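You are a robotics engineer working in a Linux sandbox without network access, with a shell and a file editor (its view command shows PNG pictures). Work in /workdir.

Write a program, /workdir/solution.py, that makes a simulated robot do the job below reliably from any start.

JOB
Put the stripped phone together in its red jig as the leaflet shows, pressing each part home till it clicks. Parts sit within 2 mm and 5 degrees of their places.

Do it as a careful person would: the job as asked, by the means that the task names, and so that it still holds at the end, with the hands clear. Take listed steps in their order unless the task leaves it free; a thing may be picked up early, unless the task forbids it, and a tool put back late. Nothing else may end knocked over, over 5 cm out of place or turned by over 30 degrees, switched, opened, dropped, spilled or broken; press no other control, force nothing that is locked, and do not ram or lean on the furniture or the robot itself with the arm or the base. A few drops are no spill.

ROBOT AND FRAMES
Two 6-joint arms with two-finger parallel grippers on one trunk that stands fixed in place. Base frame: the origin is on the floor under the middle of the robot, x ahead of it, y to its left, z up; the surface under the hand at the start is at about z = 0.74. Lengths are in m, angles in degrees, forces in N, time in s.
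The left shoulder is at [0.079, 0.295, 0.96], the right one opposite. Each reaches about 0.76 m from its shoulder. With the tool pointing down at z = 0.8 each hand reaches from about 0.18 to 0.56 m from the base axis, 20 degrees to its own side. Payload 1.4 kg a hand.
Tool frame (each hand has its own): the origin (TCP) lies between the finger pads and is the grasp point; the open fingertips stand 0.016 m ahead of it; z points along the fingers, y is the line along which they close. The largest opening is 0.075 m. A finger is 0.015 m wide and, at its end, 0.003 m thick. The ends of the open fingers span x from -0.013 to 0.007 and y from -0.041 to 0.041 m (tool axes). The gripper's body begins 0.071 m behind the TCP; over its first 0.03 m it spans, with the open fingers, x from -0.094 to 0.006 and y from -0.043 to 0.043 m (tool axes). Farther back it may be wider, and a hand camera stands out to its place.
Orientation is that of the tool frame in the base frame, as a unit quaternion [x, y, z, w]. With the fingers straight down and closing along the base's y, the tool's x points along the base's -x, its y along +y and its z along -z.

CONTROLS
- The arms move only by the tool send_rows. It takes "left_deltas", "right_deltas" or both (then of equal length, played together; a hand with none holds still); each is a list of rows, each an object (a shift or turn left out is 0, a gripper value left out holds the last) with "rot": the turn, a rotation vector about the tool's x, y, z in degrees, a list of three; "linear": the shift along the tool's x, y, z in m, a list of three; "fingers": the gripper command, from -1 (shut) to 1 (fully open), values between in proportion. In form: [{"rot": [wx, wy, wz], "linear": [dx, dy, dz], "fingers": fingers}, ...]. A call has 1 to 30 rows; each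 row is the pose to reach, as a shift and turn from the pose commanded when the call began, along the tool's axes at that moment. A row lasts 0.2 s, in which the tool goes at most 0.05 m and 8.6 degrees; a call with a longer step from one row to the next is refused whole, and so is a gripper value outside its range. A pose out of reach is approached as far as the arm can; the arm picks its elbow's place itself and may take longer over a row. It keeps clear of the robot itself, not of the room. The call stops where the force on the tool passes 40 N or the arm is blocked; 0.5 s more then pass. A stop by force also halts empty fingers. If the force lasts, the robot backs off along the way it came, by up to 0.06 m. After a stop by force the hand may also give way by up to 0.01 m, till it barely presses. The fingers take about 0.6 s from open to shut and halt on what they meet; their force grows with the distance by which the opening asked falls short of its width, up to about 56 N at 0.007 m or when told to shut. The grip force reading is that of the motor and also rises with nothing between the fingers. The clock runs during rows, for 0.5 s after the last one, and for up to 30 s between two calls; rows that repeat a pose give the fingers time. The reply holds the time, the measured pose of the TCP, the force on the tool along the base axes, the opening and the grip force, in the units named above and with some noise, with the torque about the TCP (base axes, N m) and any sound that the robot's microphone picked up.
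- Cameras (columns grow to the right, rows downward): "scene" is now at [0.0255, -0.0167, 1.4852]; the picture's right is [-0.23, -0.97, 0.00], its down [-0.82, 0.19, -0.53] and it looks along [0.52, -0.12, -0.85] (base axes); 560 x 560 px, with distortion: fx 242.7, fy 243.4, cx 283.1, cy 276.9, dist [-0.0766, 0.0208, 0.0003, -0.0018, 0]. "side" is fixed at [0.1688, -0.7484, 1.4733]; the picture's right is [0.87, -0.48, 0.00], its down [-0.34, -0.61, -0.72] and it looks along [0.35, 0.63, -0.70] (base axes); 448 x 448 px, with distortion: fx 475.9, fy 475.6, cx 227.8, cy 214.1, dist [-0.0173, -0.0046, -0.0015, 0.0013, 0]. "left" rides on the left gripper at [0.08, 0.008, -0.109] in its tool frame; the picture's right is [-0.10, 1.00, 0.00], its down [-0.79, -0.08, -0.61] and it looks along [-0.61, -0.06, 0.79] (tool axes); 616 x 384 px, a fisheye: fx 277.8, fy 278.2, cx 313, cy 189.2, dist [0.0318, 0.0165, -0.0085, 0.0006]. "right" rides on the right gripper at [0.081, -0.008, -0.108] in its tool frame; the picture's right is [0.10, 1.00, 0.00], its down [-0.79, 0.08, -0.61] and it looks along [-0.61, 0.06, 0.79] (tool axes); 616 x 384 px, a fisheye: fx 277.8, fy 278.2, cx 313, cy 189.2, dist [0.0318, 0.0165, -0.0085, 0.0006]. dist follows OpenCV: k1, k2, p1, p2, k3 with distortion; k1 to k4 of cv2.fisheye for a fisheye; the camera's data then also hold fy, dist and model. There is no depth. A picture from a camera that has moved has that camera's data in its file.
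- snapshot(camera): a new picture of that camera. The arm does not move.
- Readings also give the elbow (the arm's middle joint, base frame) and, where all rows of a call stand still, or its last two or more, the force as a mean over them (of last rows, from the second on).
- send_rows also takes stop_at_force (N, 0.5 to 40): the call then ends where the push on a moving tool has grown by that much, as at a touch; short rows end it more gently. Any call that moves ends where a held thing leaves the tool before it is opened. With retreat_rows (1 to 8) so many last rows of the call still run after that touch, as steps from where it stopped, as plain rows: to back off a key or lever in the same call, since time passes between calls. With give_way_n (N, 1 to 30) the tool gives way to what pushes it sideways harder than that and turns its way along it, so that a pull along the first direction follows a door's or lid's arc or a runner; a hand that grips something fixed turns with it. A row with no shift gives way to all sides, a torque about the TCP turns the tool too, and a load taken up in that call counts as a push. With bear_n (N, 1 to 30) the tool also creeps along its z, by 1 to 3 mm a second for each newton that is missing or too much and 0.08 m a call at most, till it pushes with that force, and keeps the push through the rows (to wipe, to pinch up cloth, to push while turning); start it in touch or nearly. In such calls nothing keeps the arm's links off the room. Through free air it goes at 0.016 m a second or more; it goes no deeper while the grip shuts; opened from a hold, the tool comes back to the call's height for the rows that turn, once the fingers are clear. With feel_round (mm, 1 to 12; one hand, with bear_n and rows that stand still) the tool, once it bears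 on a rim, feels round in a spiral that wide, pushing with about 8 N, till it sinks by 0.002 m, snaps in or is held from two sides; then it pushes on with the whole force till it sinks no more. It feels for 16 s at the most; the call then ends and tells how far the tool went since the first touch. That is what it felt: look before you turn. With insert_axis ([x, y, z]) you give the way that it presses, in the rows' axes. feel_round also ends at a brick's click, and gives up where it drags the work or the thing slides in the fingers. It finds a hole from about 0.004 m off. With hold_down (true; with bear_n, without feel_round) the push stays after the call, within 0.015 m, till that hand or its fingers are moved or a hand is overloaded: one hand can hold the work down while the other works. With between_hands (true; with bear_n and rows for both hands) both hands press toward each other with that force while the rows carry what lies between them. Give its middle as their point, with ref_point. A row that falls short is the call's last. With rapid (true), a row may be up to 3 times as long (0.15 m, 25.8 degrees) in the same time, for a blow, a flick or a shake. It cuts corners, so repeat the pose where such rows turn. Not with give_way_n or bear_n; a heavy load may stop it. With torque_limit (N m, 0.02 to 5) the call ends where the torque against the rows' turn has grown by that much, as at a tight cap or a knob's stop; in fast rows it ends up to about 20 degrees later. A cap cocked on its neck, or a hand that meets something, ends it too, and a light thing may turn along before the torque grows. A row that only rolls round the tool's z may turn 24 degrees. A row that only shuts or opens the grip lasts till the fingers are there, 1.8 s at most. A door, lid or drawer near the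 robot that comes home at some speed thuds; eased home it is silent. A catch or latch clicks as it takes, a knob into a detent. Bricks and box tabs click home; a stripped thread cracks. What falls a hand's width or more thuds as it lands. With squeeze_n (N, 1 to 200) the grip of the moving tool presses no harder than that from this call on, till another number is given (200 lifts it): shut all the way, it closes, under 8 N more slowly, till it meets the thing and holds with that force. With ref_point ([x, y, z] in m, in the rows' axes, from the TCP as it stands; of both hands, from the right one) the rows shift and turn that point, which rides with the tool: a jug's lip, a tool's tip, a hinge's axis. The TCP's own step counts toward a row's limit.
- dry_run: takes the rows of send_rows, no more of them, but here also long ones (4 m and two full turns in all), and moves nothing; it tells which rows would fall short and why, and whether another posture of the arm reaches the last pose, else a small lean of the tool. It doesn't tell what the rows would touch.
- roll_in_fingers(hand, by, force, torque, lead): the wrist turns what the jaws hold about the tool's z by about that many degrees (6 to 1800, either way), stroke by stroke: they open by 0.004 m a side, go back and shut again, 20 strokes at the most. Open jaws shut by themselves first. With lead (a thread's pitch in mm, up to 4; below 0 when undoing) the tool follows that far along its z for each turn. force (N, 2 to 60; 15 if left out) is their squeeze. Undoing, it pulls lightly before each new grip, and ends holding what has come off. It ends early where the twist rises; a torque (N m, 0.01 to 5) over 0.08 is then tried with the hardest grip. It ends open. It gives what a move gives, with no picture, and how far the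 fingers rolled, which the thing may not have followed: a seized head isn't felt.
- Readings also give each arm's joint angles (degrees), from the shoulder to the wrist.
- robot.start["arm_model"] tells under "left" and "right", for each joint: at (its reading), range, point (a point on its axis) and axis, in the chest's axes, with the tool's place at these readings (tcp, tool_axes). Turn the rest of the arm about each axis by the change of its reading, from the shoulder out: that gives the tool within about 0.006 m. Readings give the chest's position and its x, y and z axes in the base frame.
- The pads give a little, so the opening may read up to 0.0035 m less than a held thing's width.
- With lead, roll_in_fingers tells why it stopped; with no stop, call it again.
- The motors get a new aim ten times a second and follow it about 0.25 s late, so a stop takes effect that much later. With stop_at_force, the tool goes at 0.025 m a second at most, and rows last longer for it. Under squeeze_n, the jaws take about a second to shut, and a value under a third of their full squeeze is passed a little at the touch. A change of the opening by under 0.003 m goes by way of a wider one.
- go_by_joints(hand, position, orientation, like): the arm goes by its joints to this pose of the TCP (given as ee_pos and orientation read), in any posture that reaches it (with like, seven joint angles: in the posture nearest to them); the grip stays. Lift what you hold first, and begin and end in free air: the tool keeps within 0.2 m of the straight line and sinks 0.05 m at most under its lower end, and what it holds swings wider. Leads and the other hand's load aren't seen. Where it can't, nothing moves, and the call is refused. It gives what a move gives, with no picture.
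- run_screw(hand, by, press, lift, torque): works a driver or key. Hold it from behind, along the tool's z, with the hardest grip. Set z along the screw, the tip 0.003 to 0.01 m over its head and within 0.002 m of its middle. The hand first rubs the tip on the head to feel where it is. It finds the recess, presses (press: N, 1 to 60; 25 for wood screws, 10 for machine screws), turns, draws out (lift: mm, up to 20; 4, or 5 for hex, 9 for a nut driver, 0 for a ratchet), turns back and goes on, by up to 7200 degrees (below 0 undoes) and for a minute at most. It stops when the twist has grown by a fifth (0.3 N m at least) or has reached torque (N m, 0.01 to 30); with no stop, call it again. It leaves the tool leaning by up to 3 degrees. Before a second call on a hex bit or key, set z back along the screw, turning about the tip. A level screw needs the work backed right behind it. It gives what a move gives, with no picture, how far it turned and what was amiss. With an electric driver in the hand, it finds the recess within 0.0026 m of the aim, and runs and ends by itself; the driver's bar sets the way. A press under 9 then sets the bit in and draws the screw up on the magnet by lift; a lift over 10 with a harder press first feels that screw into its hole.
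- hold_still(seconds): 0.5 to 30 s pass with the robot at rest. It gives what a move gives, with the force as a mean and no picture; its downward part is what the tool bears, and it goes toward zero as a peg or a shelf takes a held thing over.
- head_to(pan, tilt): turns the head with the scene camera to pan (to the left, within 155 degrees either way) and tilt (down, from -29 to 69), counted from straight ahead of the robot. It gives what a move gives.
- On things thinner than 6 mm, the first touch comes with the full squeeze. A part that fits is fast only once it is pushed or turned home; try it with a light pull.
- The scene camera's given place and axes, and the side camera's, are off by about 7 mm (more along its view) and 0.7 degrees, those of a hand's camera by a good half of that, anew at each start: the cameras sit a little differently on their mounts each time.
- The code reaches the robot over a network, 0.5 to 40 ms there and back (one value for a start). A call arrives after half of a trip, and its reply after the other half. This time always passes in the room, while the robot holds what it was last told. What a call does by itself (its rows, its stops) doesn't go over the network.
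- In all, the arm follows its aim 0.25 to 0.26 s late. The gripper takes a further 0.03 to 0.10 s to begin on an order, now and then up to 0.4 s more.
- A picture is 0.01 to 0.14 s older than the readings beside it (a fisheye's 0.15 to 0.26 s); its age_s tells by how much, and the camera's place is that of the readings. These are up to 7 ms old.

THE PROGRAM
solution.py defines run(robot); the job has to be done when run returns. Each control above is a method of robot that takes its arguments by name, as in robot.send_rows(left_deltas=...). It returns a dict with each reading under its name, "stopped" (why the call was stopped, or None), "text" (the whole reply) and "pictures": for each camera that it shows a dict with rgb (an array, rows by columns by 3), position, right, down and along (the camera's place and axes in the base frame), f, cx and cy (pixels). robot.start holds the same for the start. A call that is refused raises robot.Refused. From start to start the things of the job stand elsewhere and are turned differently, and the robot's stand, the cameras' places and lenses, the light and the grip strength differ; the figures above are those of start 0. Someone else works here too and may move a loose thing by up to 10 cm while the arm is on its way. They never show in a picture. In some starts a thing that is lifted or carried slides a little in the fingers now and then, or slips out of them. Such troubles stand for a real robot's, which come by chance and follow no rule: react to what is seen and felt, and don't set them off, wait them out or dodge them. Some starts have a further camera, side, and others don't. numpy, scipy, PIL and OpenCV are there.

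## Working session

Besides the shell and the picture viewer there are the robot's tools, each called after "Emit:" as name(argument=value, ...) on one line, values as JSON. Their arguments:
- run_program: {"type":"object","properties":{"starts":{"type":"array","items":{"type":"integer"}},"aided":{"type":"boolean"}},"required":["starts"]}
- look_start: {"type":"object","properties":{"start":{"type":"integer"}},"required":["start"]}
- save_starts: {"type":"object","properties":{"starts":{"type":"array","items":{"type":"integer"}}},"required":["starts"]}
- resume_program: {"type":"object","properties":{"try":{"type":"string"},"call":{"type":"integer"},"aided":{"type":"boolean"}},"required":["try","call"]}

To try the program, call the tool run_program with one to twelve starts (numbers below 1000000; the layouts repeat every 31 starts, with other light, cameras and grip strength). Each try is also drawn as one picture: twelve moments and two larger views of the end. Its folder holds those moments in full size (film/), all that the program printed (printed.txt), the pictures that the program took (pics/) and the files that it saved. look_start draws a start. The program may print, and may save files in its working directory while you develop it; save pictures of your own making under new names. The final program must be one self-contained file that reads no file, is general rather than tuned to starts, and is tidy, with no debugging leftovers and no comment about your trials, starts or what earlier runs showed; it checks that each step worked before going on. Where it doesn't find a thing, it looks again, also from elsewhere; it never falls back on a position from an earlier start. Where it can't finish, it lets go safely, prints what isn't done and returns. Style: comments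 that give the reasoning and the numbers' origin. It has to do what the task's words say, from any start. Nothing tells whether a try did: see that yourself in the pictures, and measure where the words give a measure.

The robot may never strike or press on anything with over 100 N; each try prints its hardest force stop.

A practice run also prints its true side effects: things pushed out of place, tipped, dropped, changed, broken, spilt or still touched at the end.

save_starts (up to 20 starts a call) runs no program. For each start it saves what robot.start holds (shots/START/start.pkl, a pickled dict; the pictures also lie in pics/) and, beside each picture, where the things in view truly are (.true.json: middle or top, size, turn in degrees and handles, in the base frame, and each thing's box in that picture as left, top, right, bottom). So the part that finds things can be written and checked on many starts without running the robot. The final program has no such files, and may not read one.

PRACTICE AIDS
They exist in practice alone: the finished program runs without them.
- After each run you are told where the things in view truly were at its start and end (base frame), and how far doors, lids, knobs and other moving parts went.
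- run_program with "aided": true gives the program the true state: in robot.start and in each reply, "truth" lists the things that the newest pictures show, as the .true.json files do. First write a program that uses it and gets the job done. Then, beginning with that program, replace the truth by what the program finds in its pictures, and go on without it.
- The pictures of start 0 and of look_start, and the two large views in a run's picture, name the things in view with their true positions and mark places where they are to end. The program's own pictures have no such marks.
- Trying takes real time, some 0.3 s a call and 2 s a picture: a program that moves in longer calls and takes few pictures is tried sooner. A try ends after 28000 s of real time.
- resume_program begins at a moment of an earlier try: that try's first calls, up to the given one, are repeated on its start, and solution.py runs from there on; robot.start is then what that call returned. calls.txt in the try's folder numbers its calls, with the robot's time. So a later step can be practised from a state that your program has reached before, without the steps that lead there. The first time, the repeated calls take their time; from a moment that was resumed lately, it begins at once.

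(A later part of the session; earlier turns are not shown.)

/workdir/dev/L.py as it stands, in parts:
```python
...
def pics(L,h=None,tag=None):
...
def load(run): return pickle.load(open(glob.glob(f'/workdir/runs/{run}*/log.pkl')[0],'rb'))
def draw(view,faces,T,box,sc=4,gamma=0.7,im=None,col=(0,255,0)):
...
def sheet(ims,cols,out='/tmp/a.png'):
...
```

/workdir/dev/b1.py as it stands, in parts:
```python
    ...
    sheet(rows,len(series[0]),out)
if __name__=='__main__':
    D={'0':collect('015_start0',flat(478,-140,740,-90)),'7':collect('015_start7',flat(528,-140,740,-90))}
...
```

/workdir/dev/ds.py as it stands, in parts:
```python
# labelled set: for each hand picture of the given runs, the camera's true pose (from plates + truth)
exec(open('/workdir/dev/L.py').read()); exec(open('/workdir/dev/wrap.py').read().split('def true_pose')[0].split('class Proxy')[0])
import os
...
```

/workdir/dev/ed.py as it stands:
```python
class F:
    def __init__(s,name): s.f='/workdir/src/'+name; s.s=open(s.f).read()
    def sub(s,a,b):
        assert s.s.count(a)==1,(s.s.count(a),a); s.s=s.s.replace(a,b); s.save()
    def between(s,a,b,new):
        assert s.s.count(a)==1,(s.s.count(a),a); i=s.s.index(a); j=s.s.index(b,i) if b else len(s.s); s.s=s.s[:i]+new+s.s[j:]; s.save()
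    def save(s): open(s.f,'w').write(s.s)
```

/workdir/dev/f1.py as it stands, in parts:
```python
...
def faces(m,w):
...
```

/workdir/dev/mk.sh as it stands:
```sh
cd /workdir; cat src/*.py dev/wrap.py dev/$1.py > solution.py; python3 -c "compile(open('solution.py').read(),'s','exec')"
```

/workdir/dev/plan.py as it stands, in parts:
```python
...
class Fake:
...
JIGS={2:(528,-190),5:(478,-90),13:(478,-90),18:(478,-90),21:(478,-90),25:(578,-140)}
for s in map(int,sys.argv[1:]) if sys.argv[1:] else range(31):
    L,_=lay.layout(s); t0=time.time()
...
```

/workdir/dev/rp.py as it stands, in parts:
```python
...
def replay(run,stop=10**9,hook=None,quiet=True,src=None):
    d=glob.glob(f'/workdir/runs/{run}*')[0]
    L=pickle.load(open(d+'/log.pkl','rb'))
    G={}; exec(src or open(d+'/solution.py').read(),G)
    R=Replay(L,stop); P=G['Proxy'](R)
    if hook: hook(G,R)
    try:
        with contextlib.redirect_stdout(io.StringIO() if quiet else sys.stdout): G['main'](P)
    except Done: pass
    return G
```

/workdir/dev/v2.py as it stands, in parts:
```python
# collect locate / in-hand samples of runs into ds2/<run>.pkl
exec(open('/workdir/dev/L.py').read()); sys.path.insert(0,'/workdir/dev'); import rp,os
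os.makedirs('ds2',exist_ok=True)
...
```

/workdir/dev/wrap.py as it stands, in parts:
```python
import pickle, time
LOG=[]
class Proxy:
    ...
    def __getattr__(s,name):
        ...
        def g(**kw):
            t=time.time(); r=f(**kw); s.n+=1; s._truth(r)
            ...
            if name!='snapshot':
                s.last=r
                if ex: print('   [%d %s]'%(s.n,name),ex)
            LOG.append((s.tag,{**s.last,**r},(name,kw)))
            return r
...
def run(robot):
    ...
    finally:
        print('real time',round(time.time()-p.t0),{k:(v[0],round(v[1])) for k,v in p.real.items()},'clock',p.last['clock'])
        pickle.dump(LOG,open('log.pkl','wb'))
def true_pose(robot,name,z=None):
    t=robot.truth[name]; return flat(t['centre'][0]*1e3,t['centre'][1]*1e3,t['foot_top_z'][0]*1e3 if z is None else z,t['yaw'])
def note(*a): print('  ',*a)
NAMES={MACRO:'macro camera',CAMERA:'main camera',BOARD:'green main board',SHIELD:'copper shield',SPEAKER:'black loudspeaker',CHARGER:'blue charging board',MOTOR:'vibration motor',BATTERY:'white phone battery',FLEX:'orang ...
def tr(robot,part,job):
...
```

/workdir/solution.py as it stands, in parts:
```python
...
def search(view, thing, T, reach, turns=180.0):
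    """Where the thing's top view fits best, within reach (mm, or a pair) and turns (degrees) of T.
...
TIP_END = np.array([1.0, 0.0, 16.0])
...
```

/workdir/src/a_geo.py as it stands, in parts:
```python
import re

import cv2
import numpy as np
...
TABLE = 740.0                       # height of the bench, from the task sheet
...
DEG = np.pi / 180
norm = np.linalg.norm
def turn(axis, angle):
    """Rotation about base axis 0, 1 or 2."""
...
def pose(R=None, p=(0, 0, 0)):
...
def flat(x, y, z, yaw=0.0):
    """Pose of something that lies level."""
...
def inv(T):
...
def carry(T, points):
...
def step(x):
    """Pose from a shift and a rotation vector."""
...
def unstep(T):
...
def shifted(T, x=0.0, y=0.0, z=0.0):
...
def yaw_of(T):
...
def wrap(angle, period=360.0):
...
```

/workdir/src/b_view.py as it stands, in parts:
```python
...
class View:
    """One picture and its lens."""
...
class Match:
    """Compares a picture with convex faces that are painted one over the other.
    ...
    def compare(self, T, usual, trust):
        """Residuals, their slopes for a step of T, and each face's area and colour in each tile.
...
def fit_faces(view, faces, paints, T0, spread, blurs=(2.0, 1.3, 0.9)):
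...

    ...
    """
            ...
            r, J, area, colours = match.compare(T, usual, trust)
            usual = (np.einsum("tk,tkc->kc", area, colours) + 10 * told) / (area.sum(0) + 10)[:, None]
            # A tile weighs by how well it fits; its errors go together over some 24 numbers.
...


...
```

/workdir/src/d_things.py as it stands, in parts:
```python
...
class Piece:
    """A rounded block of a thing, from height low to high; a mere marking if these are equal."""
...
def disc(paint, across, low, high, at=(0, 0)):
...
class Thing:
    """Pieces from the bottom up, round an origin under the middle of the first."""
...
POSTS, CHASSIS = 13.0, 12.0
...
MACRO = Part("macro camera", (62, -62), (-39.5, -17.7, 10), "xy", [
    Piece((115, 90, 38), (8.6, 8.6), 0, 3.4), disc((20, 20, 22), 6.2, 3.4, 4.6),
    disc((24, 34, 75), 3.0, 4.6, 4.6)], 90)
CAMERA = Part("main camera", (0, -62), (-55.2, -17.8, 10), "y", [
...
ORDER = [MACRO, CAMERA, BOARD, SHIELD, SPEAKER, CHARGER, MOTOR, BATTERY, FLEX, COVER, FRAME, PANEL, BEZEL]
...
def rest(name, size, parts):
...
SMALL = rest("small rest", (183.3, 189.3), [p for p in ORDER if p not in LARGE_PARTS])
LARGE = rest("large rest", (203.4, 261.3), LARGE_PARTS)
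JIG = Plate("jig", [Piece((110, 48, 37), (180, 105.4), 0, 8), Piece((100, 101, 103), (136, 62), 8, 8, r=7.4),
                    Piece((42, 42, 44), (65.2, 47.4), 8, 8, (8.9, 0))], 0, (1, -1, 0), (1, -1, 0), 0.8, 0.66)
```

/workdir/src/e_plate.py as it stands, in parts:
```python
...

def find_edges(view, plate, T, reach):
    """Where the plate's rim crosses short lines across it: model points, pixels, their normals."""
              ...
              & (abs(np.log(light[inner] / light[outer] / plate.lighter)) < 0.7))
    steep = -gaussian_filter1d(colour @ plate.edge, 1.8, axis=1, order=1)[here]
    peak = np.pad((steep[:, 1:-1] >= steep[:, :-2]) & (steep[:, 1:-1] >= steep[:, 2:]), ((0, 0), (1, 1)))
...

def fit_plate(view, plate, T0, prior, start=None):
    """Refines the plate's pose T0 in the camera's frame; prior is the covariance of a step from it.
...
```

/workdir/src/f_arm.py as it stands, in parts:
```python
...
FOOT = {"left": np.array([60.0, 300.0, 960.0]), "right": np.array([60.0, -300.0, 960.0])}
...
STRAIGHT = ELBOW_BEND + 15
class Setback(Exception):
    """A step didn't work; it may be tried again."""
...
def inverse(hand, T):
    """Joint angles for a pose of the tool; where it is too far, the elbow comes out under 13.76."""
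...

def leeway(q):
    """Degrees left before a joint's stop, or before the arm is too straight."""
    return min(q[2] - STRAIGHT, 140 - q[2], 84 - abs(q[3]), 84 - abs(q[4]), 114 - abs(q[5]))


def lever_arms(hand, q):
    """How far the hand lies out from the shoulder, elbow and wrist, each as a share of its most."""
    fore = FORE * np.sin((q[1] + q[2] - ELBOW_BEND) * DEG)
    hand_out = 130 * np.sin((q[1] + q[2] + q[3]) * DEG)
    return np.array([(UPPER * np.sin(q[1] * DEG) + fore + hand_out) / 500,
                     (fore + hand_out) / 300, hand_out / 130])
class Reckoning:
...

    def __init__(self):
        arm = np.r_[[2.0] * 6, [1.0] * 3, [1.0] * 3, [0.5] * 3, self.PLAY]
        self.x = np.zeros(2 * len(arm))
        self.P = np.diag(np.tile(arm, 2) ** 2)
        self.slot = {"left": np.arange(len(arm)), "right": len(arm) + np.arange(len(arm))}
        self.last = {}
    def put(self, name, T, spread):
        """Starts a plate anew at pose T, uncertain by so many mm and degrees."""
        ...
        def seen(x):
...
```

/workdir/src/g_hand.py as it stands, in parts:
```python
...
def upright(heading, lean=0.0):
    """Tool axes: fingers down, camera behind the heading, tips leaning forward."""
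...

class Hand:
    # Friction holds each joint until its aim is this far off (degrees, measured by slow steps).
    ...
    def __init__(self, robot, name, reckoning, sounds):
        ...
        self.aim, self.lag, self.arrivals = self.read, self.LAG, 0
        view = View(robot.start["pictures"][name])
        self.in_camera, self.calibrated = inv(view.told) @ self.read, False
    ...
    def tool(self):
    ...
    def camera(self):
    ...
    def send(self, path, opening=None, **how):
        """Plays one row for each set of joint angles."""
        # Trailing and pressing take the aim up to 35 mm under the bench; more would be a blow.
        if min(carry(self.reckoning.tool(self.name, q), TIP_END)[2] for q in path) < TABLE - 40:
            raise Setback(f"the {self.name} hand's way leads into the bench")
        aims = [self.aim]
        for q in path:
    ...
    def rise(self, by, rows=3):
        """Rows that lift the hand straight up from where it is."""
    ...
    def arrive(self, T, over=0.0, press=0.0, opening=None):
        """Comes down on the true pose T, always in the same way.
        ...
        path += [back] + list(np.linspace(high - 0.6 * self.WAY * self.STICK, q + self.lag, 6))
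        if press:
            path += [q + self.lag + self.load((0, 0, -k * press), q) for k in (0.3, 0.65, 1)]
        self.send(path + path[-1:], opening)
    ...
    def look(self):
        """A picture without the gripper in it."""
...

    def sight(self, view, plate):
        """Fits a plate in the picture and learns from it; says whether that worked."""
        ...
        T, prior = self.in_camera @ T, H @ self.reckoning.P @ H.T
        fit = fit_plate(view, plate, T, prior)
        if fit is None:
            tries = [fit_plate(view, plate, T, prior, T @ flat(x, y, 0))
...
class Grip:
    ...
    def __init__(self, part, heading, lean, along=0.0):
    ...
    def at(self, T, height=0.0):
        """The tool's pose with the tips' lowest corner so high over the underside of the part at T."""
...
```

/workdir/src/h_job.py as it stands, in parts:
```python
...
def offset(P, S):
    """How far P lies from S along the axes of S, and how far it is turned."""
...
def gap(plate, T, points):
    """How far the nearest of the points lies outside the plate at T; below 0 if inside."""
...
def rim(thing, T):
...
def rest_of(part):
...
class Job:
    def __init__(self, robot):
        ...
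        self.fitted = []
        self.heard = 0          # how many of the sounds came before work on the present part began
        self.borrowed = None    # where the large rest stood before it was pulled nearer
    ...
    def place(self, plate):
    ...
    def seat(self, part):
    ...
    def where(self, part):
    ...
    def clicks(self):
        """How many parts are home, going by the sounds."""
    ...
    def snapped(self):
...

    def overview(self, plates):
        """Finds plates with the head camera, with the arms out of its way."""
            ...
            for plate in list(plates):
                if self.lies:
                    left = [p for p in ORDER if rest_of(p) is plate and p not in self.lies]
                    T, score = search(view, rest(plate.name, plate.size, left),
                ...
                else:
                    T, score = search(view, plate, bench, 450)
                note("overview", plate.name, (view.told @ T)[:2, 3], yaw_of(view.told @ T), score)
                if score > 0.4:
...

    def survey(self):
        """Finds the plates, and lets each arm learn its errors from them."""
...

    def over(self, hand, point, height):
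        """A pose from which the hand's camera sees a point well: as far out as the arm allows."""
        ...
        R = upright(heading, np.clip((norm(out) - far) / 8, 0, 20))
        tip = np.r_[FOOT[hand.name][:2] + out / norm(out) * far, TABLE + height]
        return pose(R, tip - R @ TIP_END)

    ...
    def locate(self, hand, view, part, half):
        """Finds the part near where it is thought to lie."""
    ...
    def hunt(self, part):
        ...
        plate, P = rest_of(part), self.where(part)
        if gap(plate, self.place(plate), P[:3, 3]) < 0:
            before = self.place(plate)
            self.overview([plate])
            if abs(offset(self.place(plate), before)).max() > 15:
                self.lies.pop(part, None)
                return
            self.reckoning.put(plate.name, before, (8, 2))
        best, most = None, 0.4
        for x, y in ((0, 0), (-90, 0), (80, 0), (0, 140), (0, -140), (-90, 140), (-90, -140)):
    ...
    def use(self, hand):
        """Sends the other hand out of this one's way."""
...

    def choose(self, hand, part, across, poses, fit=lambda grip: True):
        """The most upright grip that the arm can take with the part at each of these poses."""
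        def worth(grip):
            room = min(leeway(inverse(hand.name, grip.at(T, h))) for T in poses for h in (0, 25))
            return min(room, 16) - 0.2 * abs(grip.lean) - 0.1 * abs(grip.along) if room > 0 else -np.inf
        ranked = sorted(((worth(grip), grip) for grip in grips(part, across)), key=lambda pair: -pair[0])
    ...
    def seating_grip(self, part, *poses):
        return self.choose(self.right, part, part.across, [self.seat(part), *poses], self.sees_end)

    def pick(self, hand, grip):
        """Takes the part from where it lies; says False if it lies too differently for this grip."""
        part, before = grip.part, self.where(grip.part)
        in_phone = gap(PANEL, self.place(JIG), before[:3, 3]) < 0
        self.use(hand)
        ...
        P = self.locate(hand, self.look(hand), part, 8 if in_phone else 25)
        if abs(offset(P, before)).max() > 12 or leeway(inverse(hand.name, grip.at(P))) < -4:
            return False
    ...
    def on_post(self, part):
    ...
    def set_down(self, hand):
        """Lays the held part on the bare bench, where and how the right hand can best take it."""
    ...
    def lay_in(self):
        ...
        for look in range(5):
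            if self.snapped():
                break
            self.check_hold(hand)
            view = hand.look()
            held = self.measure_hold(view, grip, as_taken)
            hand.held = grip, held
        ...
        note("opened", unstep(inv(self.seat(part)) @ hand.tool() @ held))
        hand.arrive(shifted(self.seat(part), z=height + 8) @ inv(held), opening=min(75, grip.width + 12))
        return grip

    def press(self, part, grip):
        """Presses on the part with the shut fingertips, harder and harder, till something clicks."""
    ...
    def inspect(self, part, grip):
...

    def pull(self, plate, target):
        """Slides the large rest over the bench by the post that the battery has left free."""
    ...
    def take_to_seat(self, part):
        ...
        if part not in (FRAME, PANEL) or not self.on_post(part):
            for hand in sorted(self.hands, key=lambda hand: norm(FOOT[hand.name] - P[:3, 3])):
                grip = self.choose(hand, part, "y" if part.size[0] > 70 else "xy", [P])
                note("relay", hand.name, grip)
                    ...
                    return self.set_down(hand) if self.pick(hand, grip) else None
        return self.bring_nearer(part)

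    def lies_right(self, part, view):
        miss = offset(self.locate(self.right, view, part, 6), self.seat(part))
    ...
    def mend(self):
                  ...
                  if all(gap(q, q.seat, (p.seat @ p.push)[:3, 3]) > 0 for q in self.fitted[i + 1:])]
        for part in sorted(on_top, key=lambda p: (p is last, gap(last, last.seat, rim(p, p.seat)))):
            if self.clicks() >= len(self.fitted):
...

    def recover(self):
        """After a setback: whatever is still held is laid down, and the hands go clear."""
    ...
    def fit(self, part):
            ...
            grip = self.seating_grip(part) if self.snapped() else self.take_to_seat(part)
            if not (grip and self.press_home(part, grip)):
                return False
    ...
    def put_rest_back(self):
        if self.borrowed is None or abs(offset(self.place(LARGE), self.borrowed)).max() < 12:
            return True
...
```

View /tmp/a.png

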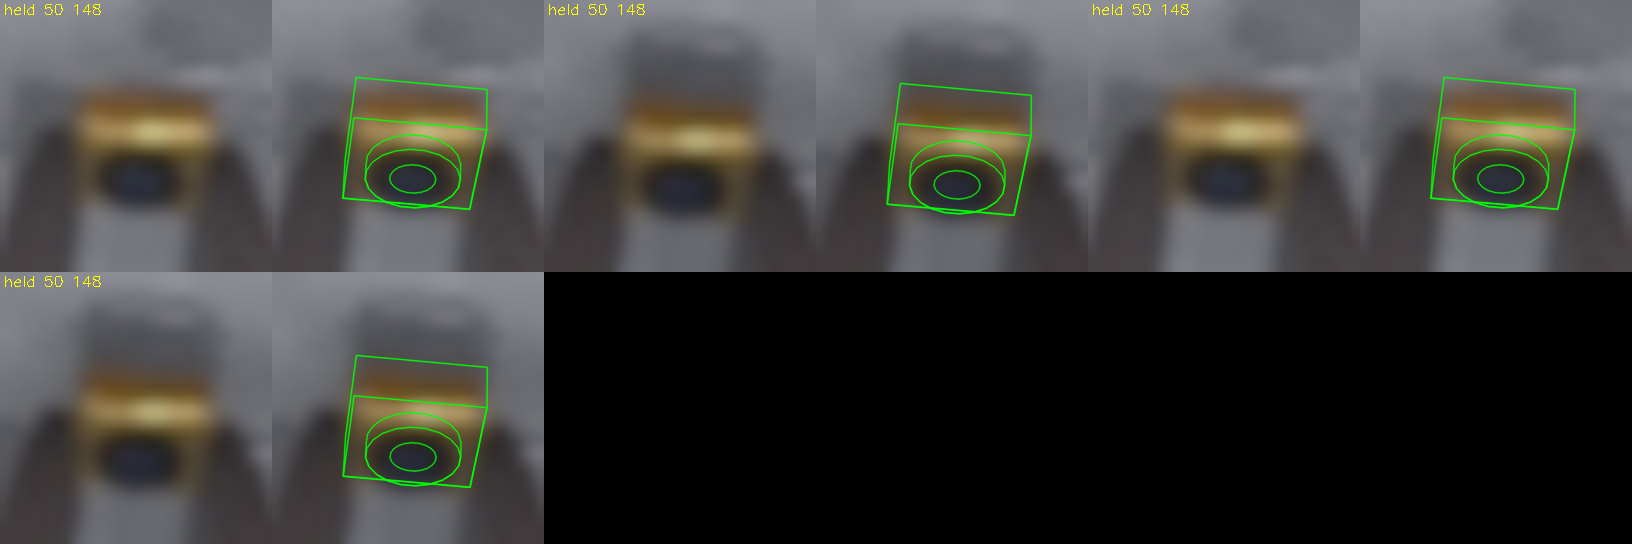

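```bash
cd /workdir; cat > dev/v3.py <<'E'
exec(open('/workdir/dev/L.py').read()); import os
D=[d for f in sorted(glob.glob('ds2/02*')) for d in pickle.load(open(f,'rb'))]
def prep(d,part):
    view=View(d['pic']); view.free=d['free'].astype(np.float32); view.grey=d['grey']; T=inv(d['camera'])@d['P']
    m=Match(view,part.faces,T,2.0); m.blur=0.9/view.focal[0]; return view,T,m
def cost(pre,thing):
    view,T0,m=pre; m.faces=thing.faces; T=T0; prior=np.diag(1/np.square([2,2,0.1,0.2,0.2,4]))
    paints=[None]+list(thing.paints); trust=np.array([0.02 if p is None else 1.5 for p in paints]); usual=told=np.array([p or (70,70,70) for p in paints])*view.grey/100
    for _ in range(7):
        r,J,area,colours=m.compare(T,usual,trust)
        usual=(np.einsum("tk,tkc->kc",area,colours)+10*told)/(area.sum(0)+10)[:,None]
        var=np.square(r).sum((1,2))/(3*m.use.sum(1)+1)+6; noise=np.sqrt(24*var)
        J=(J/noise[:,None,None,None]).reshape(-1,6); H=J.T@J+prior
        T=T@step(np.linalg.solve(H,J.T@(r/noise[:,None,None]).ravel()-prior@unstep(inv(T0)@T)))
    return (np.log(var)*m.use.sum(1)).sum()/m.use.sum(),T
def bias(d,T):
    "error along the line of sight against the truth (phone samples)"
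    t,c=d['truth'],d['chassis']
    if not t or not c or abs(t['foot_top_z'][0]-.752)>.02 or norm((d['P']-d['seat'])[:2,3])>6: return np.nan
    e=(d['camera']@T)[:2,3]-d['seat'][:2,3]
    part=[p for p in ORDER if p.name==d['part']][0]
    tru=np.array(t['centre'][:2])*1e3-(flat(c['centre'][0]*1e3,c['centre'][1]*1e3,740,c['yaw'])@part.seat)[:2,3]
    w=(d['P']-d['camera'])[:2,3]; return (e-tru)@w/norm(w)
def report(part,label,pieces,S,pre):
    th=Thing('x',pieces); R=[cost(p,th) for p in pre]; b=np.array([bias(d,r[1]) for d,r in zip(S,R)])
    k=np.array([d['kind']=='held' for d in S])
    print(label,'cost %.3f'%np.mean([r[0] for r in R]),'bias held %.2f lying %.2f'%(np.nanmean(b[k]),np.nanmean(b[~k])),'sd %.2f'%np.nanstd(b),flush=True)
if __name__=='__main__':
  S=[d for d in D if d['part']==MACRO.name]; pre=[prep(d,MACRO) for d in S]; print(len(S))
  G,K,B=(115,90,38),(20,20,22),(24,34,75)
  for top,lens,dia,r in [(3.4,4.6,6.2,0),(3.4,4.2,6.2,0),(3.4,3.8,6.2,0),(3.4,3.5,6.2,0),(3.0,3.6,6.2,0),(3.0,4.0,6.2,0),(3.8,4.2,6.2,0),(3.8,4.6,6.2,0),(3.4,3.8,5.8,0),(3.4,3.8,6.6,0),(3.4,3.8,6.2,1)]:
    report(MACRO,(top,lens,dia,r),[Piece(G,(8.6,8.6),0,top,r=r),disc(K,dia,top,lens),disc(B,3.0,lens,lens)],S,pre)
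E
python3 dev/v3.py
```

```text
48
(3.4, 4.6, 6.2, 0) cost 4.117 bias held -1.31 lying -1.33 sd 1.75
(3.4, 4.2, 6.2, 0) cost 4.161 bias held -1.10 lying -1.16 sd 1.79
(3.4, 3.8, 6.2, 0) cost 4.213 bias held -1.03 lying -1.08 sd 1.84
(3.4, 3.5, 6.2, 0) cost 4.293 bias held -0.87 lying -0.97 sd 1.78
(3.0, 3.6, 6.2, 0) cost 4.219 bias held -0.81 lying -0.88 sd 1.78
(3.0, 4.0, 6.2, 0) cost 4.155 bias held -0.84 lying -0.97 sd 1.75
(3.8, 4.2, 6.2, 0) cost 4.201 bias held -1.31 lying -1.31 sd 1.84
(3.8, 4.6, 6.2, 0) cost 4.154 bias held -1.45 lying -1.43 sd 1.77
(3.4, 3.8, 5.8, 0) cost 4.265 bias held -1.03 lying -1.10 sd 1.90
(3.4, 3.8, 6.6, 0) cost 4.176 bias held -1.03 lying -1.09 sd 1.78
(3.4, 3.8, 6.2, 1) cost 4.200 bias held -1.06 lying -1.11 sd 1.85
```

```bash
cd /workdir; cat > /tmp/q.py <<'E'
exec(open('/workdir/dev/v3.py').read().split("if __name__")[0])
for part in ORDER:
    o=[]
    for d in D:
        if d['part']==part.name and d['kind']=='locate':
            T=inv(d['camera'])@d['P']; e=inv(T)[:3,3]; b=bias(d,T)
            if b==b: o.append('%s:%d/%.1f'%(d['run'][9:],np.degrees(np.arctan2(norm(e[:2]),e[2])),b))
    print(part.name,' '.join(o))
print()
# on posts, against the slot as seen through the rest
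for part in ORDER:
    o=[]
    for d in D:
        if d['part']==part.name and d['kind']=='locate' and d['P'][2,3]==753 and d['plates']:
            T=inv(d['camera'])@d['P']; e=inv(T)[:3,3]; w=(d['P']-d['camera'])[:2,3]
            o.append('%s:%d/%.1f'%(d['run'][9:],np.degrees(np.arctan2(norm(e[:2]),e[2])),(d['P']-d['slot'])[:2,3]@w/norm(w)))
    print(part.name,' '.join(o))
E
python3 /tmp/q.py
```

```text
macro camera 11:29/-0.5 14:44/-0.9 17:42/-0.8 17:41/-0.8 17:43/-1.3 2:47/-2.3 25:47/-2.3 5:43/-2.0 5:42/-1.7 5:43/-1.8 9:30/-1.2 9:28/-1.0 9:29/-0.7
main camera 11:30/-0.3 9:30/-0.0
main board 11:31/-0.2 9:29/0.4
copper shield 11:30/-0.4 9:29/0.3
loudspeaker 11:30/0.0 9:29/0.4
charging board 11:29/0.0 9:29/-0.1
vibration motor 11:29/-0.6 9:29/-0.5
battery 11:30/1.3 9:28/-0.1
flex strip 11:18/1.0 9:31/1.5
board cover 11:29/-0.8 9:28/-0.8
inner frame 11:28/0.8 9:28/0.5
back panel 11:27/0.8 9:30/0.1
lens bezel 11:29/0.3 9:30/0.5

macro camera 11:28/-0.1 14:34/-0.0 17:24/-0.3 2:44/-0.4 25:44/-0.4 5:28/-0.1 9:29/-0.1
main camera 11:28/0.5 9:29/0.2
main board 11:29/0.3 9:28/0.2
copper shield 11:28/-0.5 9:45/-1.0
loudspeaker 11:29/0.2 9:41/0.2
charging board 11:29/0.3 9:28/-0.0
vibration motor 11:28/0.6 9:28/0.3
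battery 11:29/1.3 9:29/-0.1
flex strip 11:19/-0.3 9:31/0.0
board cover 11:28/-0.3 9:49/-0.0
inner frame 11:28/0.6 9:28/-0.1
back panel 11:25/-1.4 9:29/-1.0
lens bezel 11:29/1.1 9:33/0.5
```

```bash
cd /workdir; head -22 runs/021_start2/printed.txt | cut -c1-150; python3 dev/crop.py 2 "(0,0,616,384)" 021_start20:12,14 021_start2:12,14
```

```text
   overview jig [ 536. -168.] -88.76712328767124 0.8351722796507215
   overview small rest [549.41 106.91] -55.7142857142857 0.7217347083414196
   overview large rest [ 512.42 -464.58] -111.42857142857146 0.686282157908387
   turns small rest [0.57 0.3  0.24 0.27]
   look 7 left ['small rest'] innov [ 0.51 -0.36 -0.53]
   look 9 left ['small rest', 'jig'] innov [-3.9   0.39 -0.24]
   turns large rest [0.61 0.35 0.38 0.35]
   look 14 right ['large rest'] innov [ 1.   -0.7  -0.57]
   turns jig [0.81 0.1  0.68 0.13]
   look 18 right ['small rest'] innov [ 17.04 -15.63   1.1 ]
Setback: the jig isn't where it seemed.
   overview jig [ 536. -168.] -88.76712328767123 0.8319248419291002
   overview small rest [549.41 106.91] -55.7142857142857 0.7166995895131973
   overview large rest [ 512.42 -464.58] -109.28571428571428 0.6880569376517999
   turns small rest [0.58 0.32 0.28 0.26]
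   look 25 left ['small rest'] innov [ 0.59 -0.59 -0.75]
   look 27 left ['small rest', 'jig'] innov [1.17 0.38 0.45]
   turns large rest [0.68 0.39 0.34 0.39]
   look 32 right ['large rest'] innov [-0.43  0.74  0.13]
   turns jig [0.82 0.12 0.68 0.15]
   look 36 right ['jig', 'small rest'] innov [-0.81 -0.78  1.24]
   look 38 right ['jig', 'small rest'] innov [-3.56 -6.17 -1.55]
```

View /tmp/a.png

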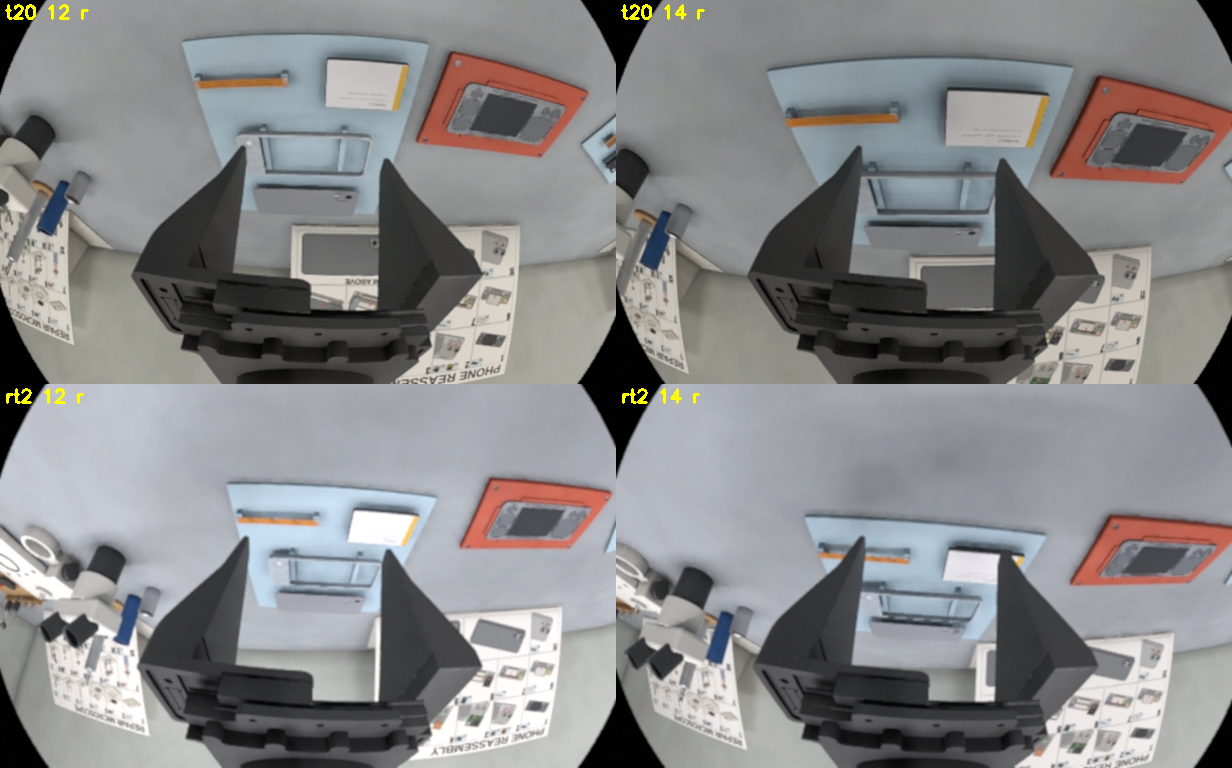

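```bash
cd /workdir; cat > /tmp/q.py <<'E'
exec(open('/workdir/dev/L.py').read())
for s in (20,2,11,9,17,25,14,5):
    L=load(f'021_start{s}'); o=[]
    for i,h,p,r in pics(L):
        if i in (5,12):
            c=p['rgb'].reshape(-1,3).astype(float); l=c.mean(1)+10; t=(c[:,2]-c[:,0])/l; red=(c[:,0]-c[:,1])/l; ok=l>90
            o.append('%s bench %.2f blue95 %.2f red %.2f'%(h,np.median(t[ok]),np.percentile(t[ok],96),np.percentile(red[ok],99)))
    print(s,o)
E
python3 /tmp/q.py
```

```text
20 ['left bench 0.00 blue95 0.16 red 0.86', 'right bench 0.01 blue95 0.18 red 0.88']
2 ['left bench -0.01 blue95 0.15 red 0.22', 'right bench 0.07 blue95 0.22 red 0.84']
11 []
9 ['left bench -0.10 blue95 0.07 red 0.08', 'right bench -0.08 blue95 0.09 red 0.90']
17 ['left bench 0.07 blue95 0.22 red 0.11', 'right bench 0.07 blue95 0.23 red 0.82']
25 ['left bench -0.01 blue95 0.15 red 0.22', 'right bench 0.07 blue95 0.22 red 0.84']
14 ['left bench 0.14 blue95 0.29 red 0.02', 'right bench 0.11 blue95 0.27 red 0.80']
5 ['left bench 0.07 blue95 0.23 red 0.82', 'right bench 0.01 blue95 0.18 red 0.90']
```

```bash
cd /workdir; cat > dev/v4.py <<'E'
# v4.py run:calls plate : show edges found in plate fits
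exec(open('/workdir/dev/L.py').read()); sys.path.insert(0,'/workdir/dev'); import rp,os
ims=[]
run,ii=sys.argv[1].split(':'); ii=list(map(int,ii.split(',')))
def hook(G,R):
    old=G['find_edges']; seen=set()
    def fe(view,plate,T,reach):
        o=old(view,plate,T,reach)
        if R.i in ii and plate.name.startswith(sys.argv[2]):
            if (R.i,reach) not in seen:
                print(R.i,plate.name,reach,len(o[0]),o[3]); seen.add((R.i,reach))
                if reach in (16,2):
                    im=draw(view,plate.faces[1:2],T,(100,0,540,260),2)
                    for u,v in o[1]: cv2.circle(im,(int((u-100+.5)*2),int((v+.5)*2)),2,(255,0,255),-1)
                    ims.append(im)
        return o
    G['find_edges']=fe
rp.replay(run,max(ii)+1,hook)
if os.path.exists('/tmp/a.png'): os.remove('/tmp/a.png')
sheet(ims,2)
E
python3 dev/v4.py 021_start20:12,42 large
```

```text
(no output)
```

View /tmp/a.png

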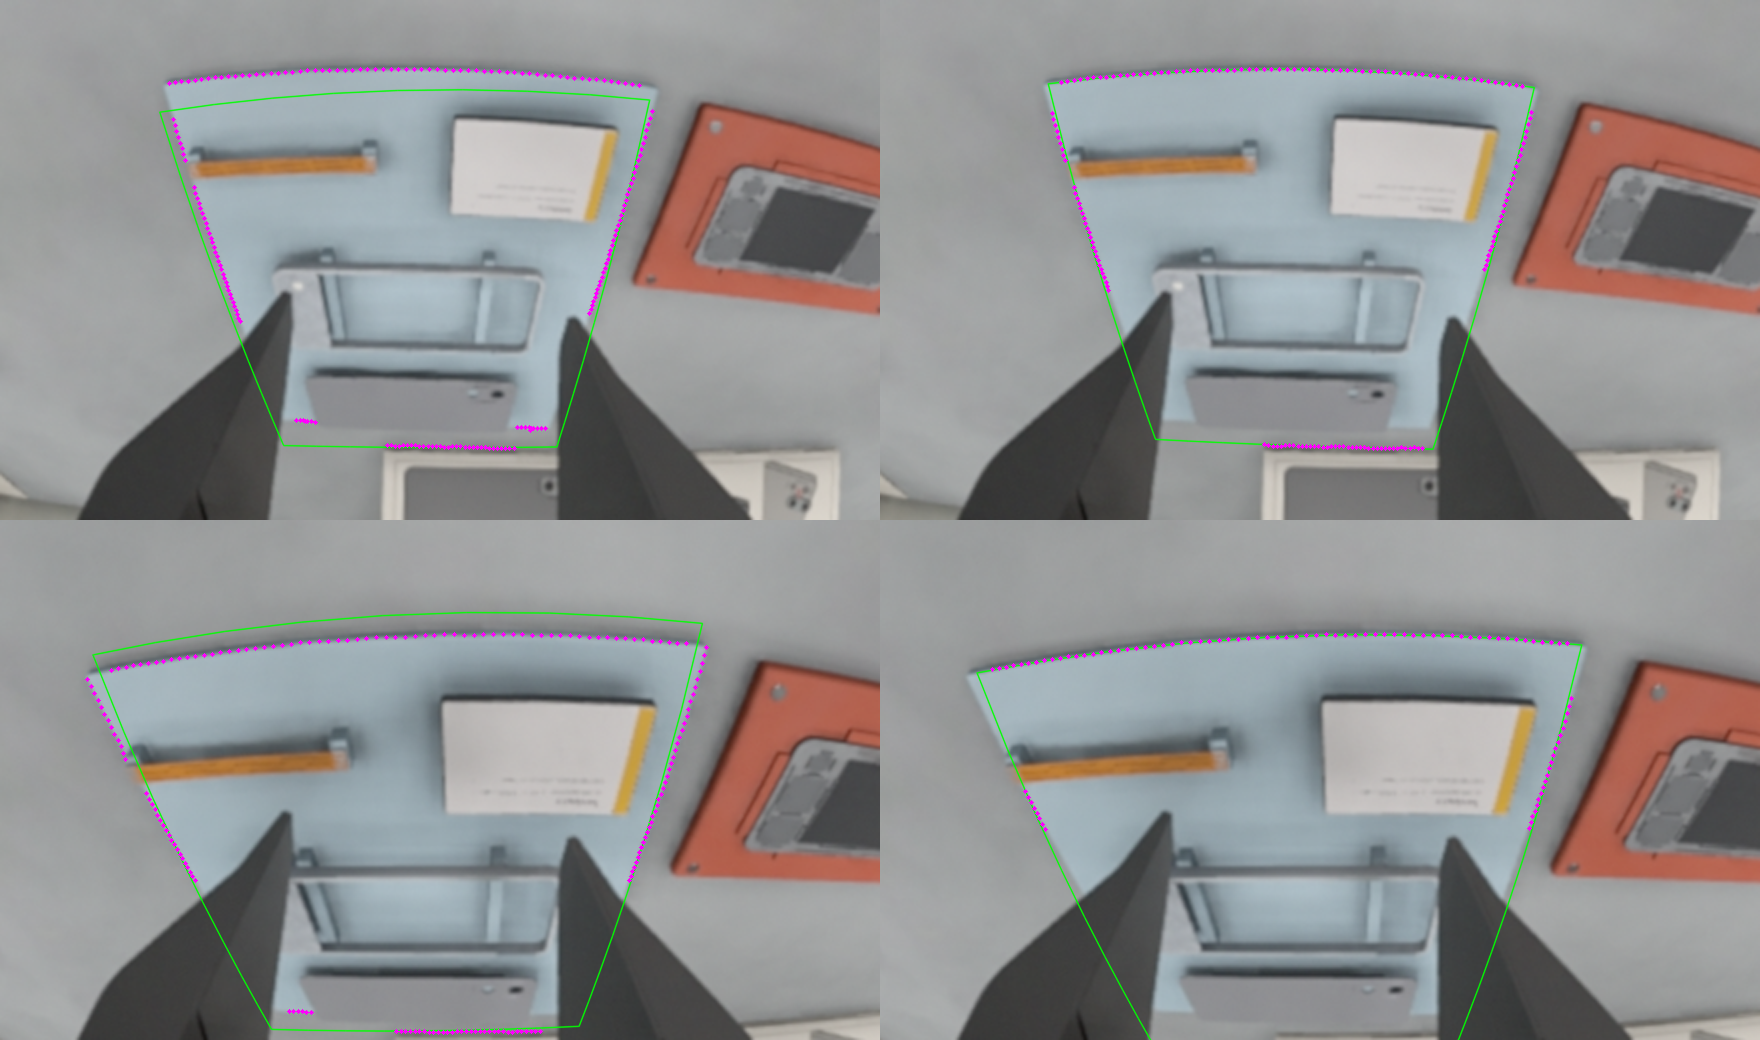

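```bash
cd /workdir; cat > /tmp/p.py <<'E'
exec(open('/workdir/dev/ed.py').read())
e=F('e_plate.py')
e.sub('''    steep = -gaussian''','''    if likely.any():
        # From the bench to the cream leaflet it falls as much, but doesn't begin as high.
        likely &= abs(tint[inner] - np.median(tint[inner][likely])) < 0.5 * plate.fall
    steep = -gaussian''')
d=F('d_things.py')
d.sub('''    Piece((115, 90, 38), (8.6, 8.6), 0, 3.4), disc((20, 20, 22), 6.2, 3.4, 4.6),
    disc((24, 34, 75), 3.0, 4.6, 4.6)], 90)''','''    Piece((115, 90, 38), (8.6, 8.6), 0, 2.8), disc((20, 20, 22), 6.2, 2.8, 3.7),
    disc((24, 34, 75), 3.0, 3.7, 3.7)], 90)''')
f=F('f_arm.py')
f.between('def leeway(q):','def lever_arms','''def leeway(q):
    """Degrees left before a joint's stop, or before the arm is too straight.

    Only the latter may be overstepped, as a slight lean makes up for it: 5 degrees for 25.
    """
    stops = min(140 - q[2], 84 - abs(q[3]), 84 - abs(q[4]), 114 - abs(q[5]))
    return min(q[2] - STRAIGHT, stops) if stops > -4 else -np.inf


''')
f.sub('''    def __init__(self):
        arm =''','''    def __init__(self):
        self.forget()

    def forget(self):
        arm =''')
g=F('g_hand.py')
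g.between('        # Trailing and pressing take the aim','        aims = [self.aim]','')
g.sub('''        if press:
            path += [q''','''        # Trailing takes the aim up to 20 mm under the bench; more would be a blow.
        if min(carry(self.reckoning.tool(self.name, row), TIP_END)[2] for row in path) < TABLE - 25:
            raise Setback(f"the {self.name} hand's way leads into the bench")
        if press:
            path += [q''')
g.sub('''    def sight(self, view, plate):''','''    def sight(self, view, plate, start=None):''')
g.sub('''        fit = fit_plate(view, plate, T, prior)
''','''        fit = fit_plate(view, plate, T, prior, start)
''')
g.sub('''class Hand:''','''def tip_at(R, point):
    """The tool's pose with these axes and the end of its fingers at the point."""
    return pose(R, point - R @ TIP_END)


class Hand:''')
h=F('h_job.py')
h.between('    def survey(self):','    def over(self','''    def approach(self, hand, plate):
        """Takes a closer look at a plate that the head camera has found to within 30 mm."""
        self.use(hand)
        hand.arrive(self.over(hand, self.place(plate)[:3, 3], 110), 110, opening=75)
        view = hand.look()
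        # From afar, a plate's ends are hard to tell apart.
        T = inv(hand.camera()) @ self.place(plate)
        found = [search(view, self.as_now(plate), T @ flat(0, 0, 0, yaw), 55, 10) for yaw in (0, 90, 180, 270)]
        best = np.argmax([score for _, score in found])
        note("turns", plate.name, np.array([score for _, score in found]), offset(found[best][0], T))
        if best:
            self.reckoning.put(plate.name, self.place(plate) @ flat(0, 0, 0, 90 * best), (12, 2))
        hand.sight(view, plate, found[best][0])
        hand.arrive(self.over(hand, self.place(plate)[:3, 3], 60), 60)
        if plate not in self.look(hand).plates:
            raise Setback(f"the {plate.name} isn't where it seemed")

    def survey(self):
        """Finds the plates, and lets each arm learn its errors from them."""
        self.reckoning.forget()
        self.overview([JIG, SMALL, LARGE])
        for hand, plate in ((self.left, SMALL), (self.right, LARGE), (self.right, JIG)):
            self.approach(hand, plate)
            if plate is not LARGE:
                # Between the jig and the small rest, both arms see both.
                hand.arrive(self.over(hand, (self.place(JIG) + self.place(SMALL))[:3, 3] / 2, 90), 60)
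                self.look(hand)

    def find_again(self, plate):
        """Looks for a rest from afar and from close by; says whether it has been moved."""
        before = self.place(plate)
        self.overview([plate])
        self.approach(self.left if plate is SMALL else self.right, plate)
        return abs(offset(self.place(plate), before)).max() > 12

''')
h.sub('''        tip = np.r_[FOOT[hand.name][:2] + out / norm(out) * far, TABLE + height]
        return pose(R, tip - R @ TIP_END)''','''        return tip_at(R, np.r_[FOOT[hand.name][:2] + out / norm(out) * far, TABLE + height])''')
h.between('''                if self.lies:
''','''                else:
                    T, score = search(view, plate, bench''','''                if plate.name in self.reckoning.slot:
                    T, score = search(view, self.as_now(plate), inv(view.told) @ self.place(plate), 220, 40)
''')
h.sub('''    def overview(self, plates):''','''    def as_now(self, plate):
        """The plate without the parts that have left it."""
        left = [p for p in ORDER if rest_of(p) is plate and (p not in self.lies or self.on_post(p))]
        return plate if plate is JIG else rest(plate.name, plate.size, left)

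    def overview(self, plates):''')
h.between('''        if gap(plate, self.place(plate), P[:3, 3]) < 0:
            before''','''        best, most = None''','''        if gap(plate, self.place(plate), P[:3, 3]) < 0 and self.find_again(plate):
            self.lies.pop(part, None)
            return
''')
h.sub('''            self.overview([plate])
            return
        start''','''            self.find_again(plate)
            return
        start''')
h.sub('''fit=lambda grip: True):''','''least=0, fit=lambda grip: True):''')
h.sub('''if room > 0 else -np.inf''','''if room > least else -np.inf''')
h.sub('''[self.seat(part), *poses], self.sees_end)''','''[self.seat(part), *poses], fit=self.sees_end)''')
h.sub('''    def pick(self, hand, grip):''','''    def pick(self, hand, grip, least=0):''')
h.sub('''grip.at(P))) < -4:''','''grip.at(P))) < least - 4:''')
h.between('''            for hand in sorted(self.hands, key=lambda hand: norm(FOOT[hand.name] - P[:3, 3])):
                grip =''','''        return self.bring_nearer''','''            for least, hand in product((0, -25), sorted(self.hands, key=lambda h: norm(FOOT[h.name] - P[:3, 3]))):
                grip = self.choose(hand, part, "y" if part.size[0] > 70 else "xy", [P], least)
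                note("relay", hand.name, grip)
                if grip:
                    return self.set_down(hand) if self.pick(hand, grip, least) else None
''')
h.sub('''        hand.arrive(shifted(self.seat(part), z=height + 8) @ inv(held), opening=min(75, grip.width + 12))
        return grip
''','''        hand.send(hand.rise(10, 2))
        return grip

    def stance(self, grip):
        """Tool axes for pressing. Leaning tips would tip a small part, so the hand stands as upright
        as it can; with the wrist rolled sideways it reaches 50 mm farther."""
        point = shifted(self.seat(grip.part) @ grip.part.push, z=25)[:3, 3]
        out = point - FOOT["right"]
        heading = np.arctan2(out[1], out[0]) / DEG
        own = wrap(yaw_of(self.seat(grip.part)) + grip.heading - heading)
        for lean, roll in product(range(40), (own, np.copysign(95, own))):
            R = upright(heading, lean) @ turn(2, -roll)
            if leeway(inverse("right", tip_at(R, point))) > 10:
                return R
        raise Setback(f"the {grip.part.name}'s seat is out of reach")
''')
h.between('    def press(self, part, grip):','    def pull(self','''    def inspect(self, grip):
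        """A picture of the part at its seat, from the stance in which it is pressed."""
        point = carry(self.seat(grip.part), (0, 0, grip.part.height + 10))
        self.right.arrive(tip_at(self.stance(grip), point), CHASSIS + 10, opening=min(75, grip.width + 12))
        return self.look(self.right)

    def press(self, grip):
        """Presses on the part with the shut fingertips, harder and harder, till something clicks."""
        hand, part, heard = self.right, grip.part, len(self.sounds)
        top = part.top if part.radius > 10 else part.height
        T = tip_at(self.stance(grip), carry(self.where(part) @ part.push, (0, 0, top)))
        hand.arrive(shifted(T, z=8), opening=0)
        if part.push[0, 3]:
            self.look(hand)
        hand.arrive(T, press=2)
        note("touch", (hand.tool() - T)[:3, 3], hand.force, "lean", round(np.arccos(-T[2, 2]) / DEG))
        # A part that lies right goes in with 2 to 4 N, a large one with up to 9 N.
        for last, force in ((2, 4), (4, 6), (6, 9), (9, 13))[:2 if part.radius < 20 else 4]:
            if "snap" in self.sounds[heard:]:
                break
            hand.send([hand.q + hand.lag + hand.load((0, 0, -f)) for f in np.linspace(last, force, 3)[1:]])
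            note("press", force, (hand.tool() - T)[:3, 3], hand.force)
        hand.send(hand.rise(15, 3))

''')
h.between('    def lies_right(self','    def recover(self','''    def miss(self, part, view):
        """How far the part's farthest corner lies from its place."""
        miss = offset(self.locate(self.right, view, part, 6), self.seat(part))
        note("lies", miss)
        return norm(miss[:2]) + abs(miss[2]) * DEG * part.radius / 2

    def press_home(self, grip):
        """Presses the laid-in part till it clicks; says whether it has."""
        # A gentle press does no harm, so the first is tried even if the part seems rather far off.
        for within in (3.0, 1.6):
            if self.snapped() or self.miss(grip.part, self.inspect(grip)) > within:
                break
            self.press(grip)
        note("HOME?", self.sounds[self.heard:], tr(self.robot, grip.part, self))
        return "snap" in self.sounds[self.heard:]

    def mend(self):
        """A pop tells that a part has come out, but not which: those on top are pressed again."""
        last = self.fitted[-1]
        on_top = [p for i, p in enumerate(self.fitted)
                  if all(gap(q, q.seat, (p.seat @ p.push)[:3, 3]) > 0 for q in self.fitted[i + 1:])]
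        for part in sorted(on_top, key=lambda p: (p is not last, gap(last, last.seat, rim(p, p.seat)))):
            if self.clicks() >= len(self.fitted):
                return
            note("mend", part.name)
            grip = self.seating_grip(part)
            if self.miss(part, self.inspect(grip)) > 4:
                self.fitted.remove(part)
                return
            self.lies[part] = self.seat(part)
            self.press(grip)

''')
h.sub('''self.press_home(part, grip)):''','''self.press_home(grip)):''')
h.sub('''self.borrowed)).max() < 12:''','''self.borrowed)).max() < 20:''')
a=F('a_geo.py'); a.sub('import re\n','import re\nfrom itertools import product\n')
s=open('/workdir/dev/wrap.py').read()
s=s.replace("import pickle, time\n","import pickle, time, builtins\nNOTES=open('notes.txt','w')\ndef note(*a): builtins.print('  ',*a,file=NOTES,flush=True)\ndef print(*a): note('>>',*a); builtins.print(*a)\n")
s=s.replace("def note(*a): print('  ',*a)\n","").replace("if ex: print('   [%d","if ex: note('[%d").replace("print('real time'","note('real time'")
open('/workdir/dev/wrap.py','w').write(s)
s=open('/workdir/dev/rp.py').read()
s=s.replace("G={}; exec(src or open(d+'/solution.py').read(),G)","G={}; exec((src or open(d+'/solution.py').read()).replace(\"open('notes.txt','w')\",\"open('/tmp/notes.txt','w')\"),G)")
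open('/workdir/dev/rp.py','w').write(s)
E
python3 /tmp/p.py; sh dev/mk.sh e7; grep -n "def settled" -A16 src/h_job.py | head -30; cat > /tmp/q.py <<'E'
exec(open('/workdir/dev/plan.py').read().split('for s in map')[0])
job=Job(Fake(0)); job.right.picture=job.robot.start['pictures']['right']
for jig in ((478,-90),(478,-240),(528,-90),(528,-140),(528,-190),(578,-140),(578,-90)):
    job.reckoning.put('jig',flat(*jig,740,-90),(1,1)); o=[]
    for p in ORDER:
        g=job.seating_grip(p)
        if g is None: o.append('None'); continue
        R=job.stance(g); o.append('%d,%d>%d/%d'%(g.heading,g.lean,round(np.arccos(-R[2,2])/DEG),inverse('right',tip_at(R,job.seat(p)[:3,3]))[5]))
    print(jig,*o)
E
python3 /tmp/q.py
```

```text
58:    def settled(self, part, T):
59-        """The pose in which the part comes to lie if it is let go at T."""
60-        under = carry(T, at_height(outline(*(0.6 * part.size)), 0))
61-        heights = [0.0] + [p.top for p in (JIG, SMALL, LARGE) if gap(p, self.place(p), under) < 0]
62-        if gap(PANEL, self.place(JIG), under) < 0:
63-            heights.append(CHASSIS)
64-        heights += [p.seat[2, 3] + p.top for p in self.fitted
65-                    if p is not FRAME and gap(p, self.seat(p), T[:3, 3]) < 0]
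66-        if norm(offset(T, self.seat(part))[:2]) < 5:
67-            heights = [part.seat[2, 3] + part.proud]
68-        for other in ORDER:
69-            if gap(other, self.place(rest_of(other)) @ other.slot, T[:3, 3]) < -0.12 * other.size.min():
70-                heights.append(POSTS)
71-        return level(T, TABLE + max(heights))
72-
73-    def as_now(self, plate):
74-        """The plate without the parts that have left it."""
(478, -90) 90,0>0/29 180,0>0/-52 90,8>0/89 180,8>0/-89 90,0>0/18 90,0>0/18 90,0>0/19 180,0>0/-59 180,-4>0/-59 180,4>0/-54 180,0>0/-58 180,0>0/-58 180,0>0/-52
(478, -240) 90,0>0/12 180,0>0/-68 90,0>0/12 90,0>0/13 90,0>0/0 90,0>0/0 90,0>0/0 0,0>0/90 180,-4>0/-76 180,0>0/-70 0,0>0/92 0,0>0/92 90,0>0/13
(528, -90) 90,12>0/89 180,16>1/-90 90,20>5/90 90,20>6/90 90,12>0/89 90,8>0/89 90,4>0/17 180,12>0/-89 180,4>0/-89 180,24>3/-90 180,8>0/-61 180,8>0/-89 90,16>0/90
(528, -140) 180,0>0/-61 180,4>0/-89 90,12>0/90 90,16>1/90 90,8>0/89 90,4>0/89 90,0>0/12 180,0>0/-67 180,-4>0/-67 180,12>0/-89 180,0>0/-66 180,0>0/-66 180,4>0/-60
(528, -190) 180,0>0/-66 180,0>0/-64 90,8>0/89 180,8>0/-89 90,8>0/89 90,0>0/6 90,0>0/6 0,0>0/96 180,-4>0/-72 180,0>0/-66 0,0>0/97 0,0>0/97 180,0>0/-65
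(578, -140) 90,20>4/90 180,32>6/-90 90,24>10/90 90,28>11/90 90,20>6/90 90,16>2/90 90,12>0/89 0,-20>3/101 0,-20>2/101 0,-24>8/90 0,-24>1/102 0,-24>3/102 90,20>5/90
(578, -90) 90,24>9/90 180,36>11/-90 90,32>15/90 90,32>16/90 90,24>9/90 90,20>4/90 90,16>1/90 0,-24>8/90 180,36>8/-90 0,-24>13/90 0,-24>3/107 0,-24>9/90 90,24>10/90
```

```bash
cd /workdir; cat > /tmp/p.py <<'E'
exec(open('/workdir/dev/ed.py').read())
h=F('h_job.py')
h.sub('''            if self.snapped() or self.miss(grip.part, self.inspect(grip)) > within:
                break
''','''            if self.snapped():
                break
            if self.miss(grip.part, self.inspect(grip)) > within:
                return False
''')
h.sub('(p is not last, gap','(p is last, gap')
h.sub('''        part, before = grip.part, self.where(grip.part)
''','''        part, before, self.heard = grip.part, self.where(grip.part), len(self.sounds)
''')
h.sub('''# how many of the sounds came before work on the present part began''','''# how many of the sounds came before the present part was taken up''')
E
python3 /tmp/p.py; sh dev/mk.sh e7
```

```text
(no output)
```

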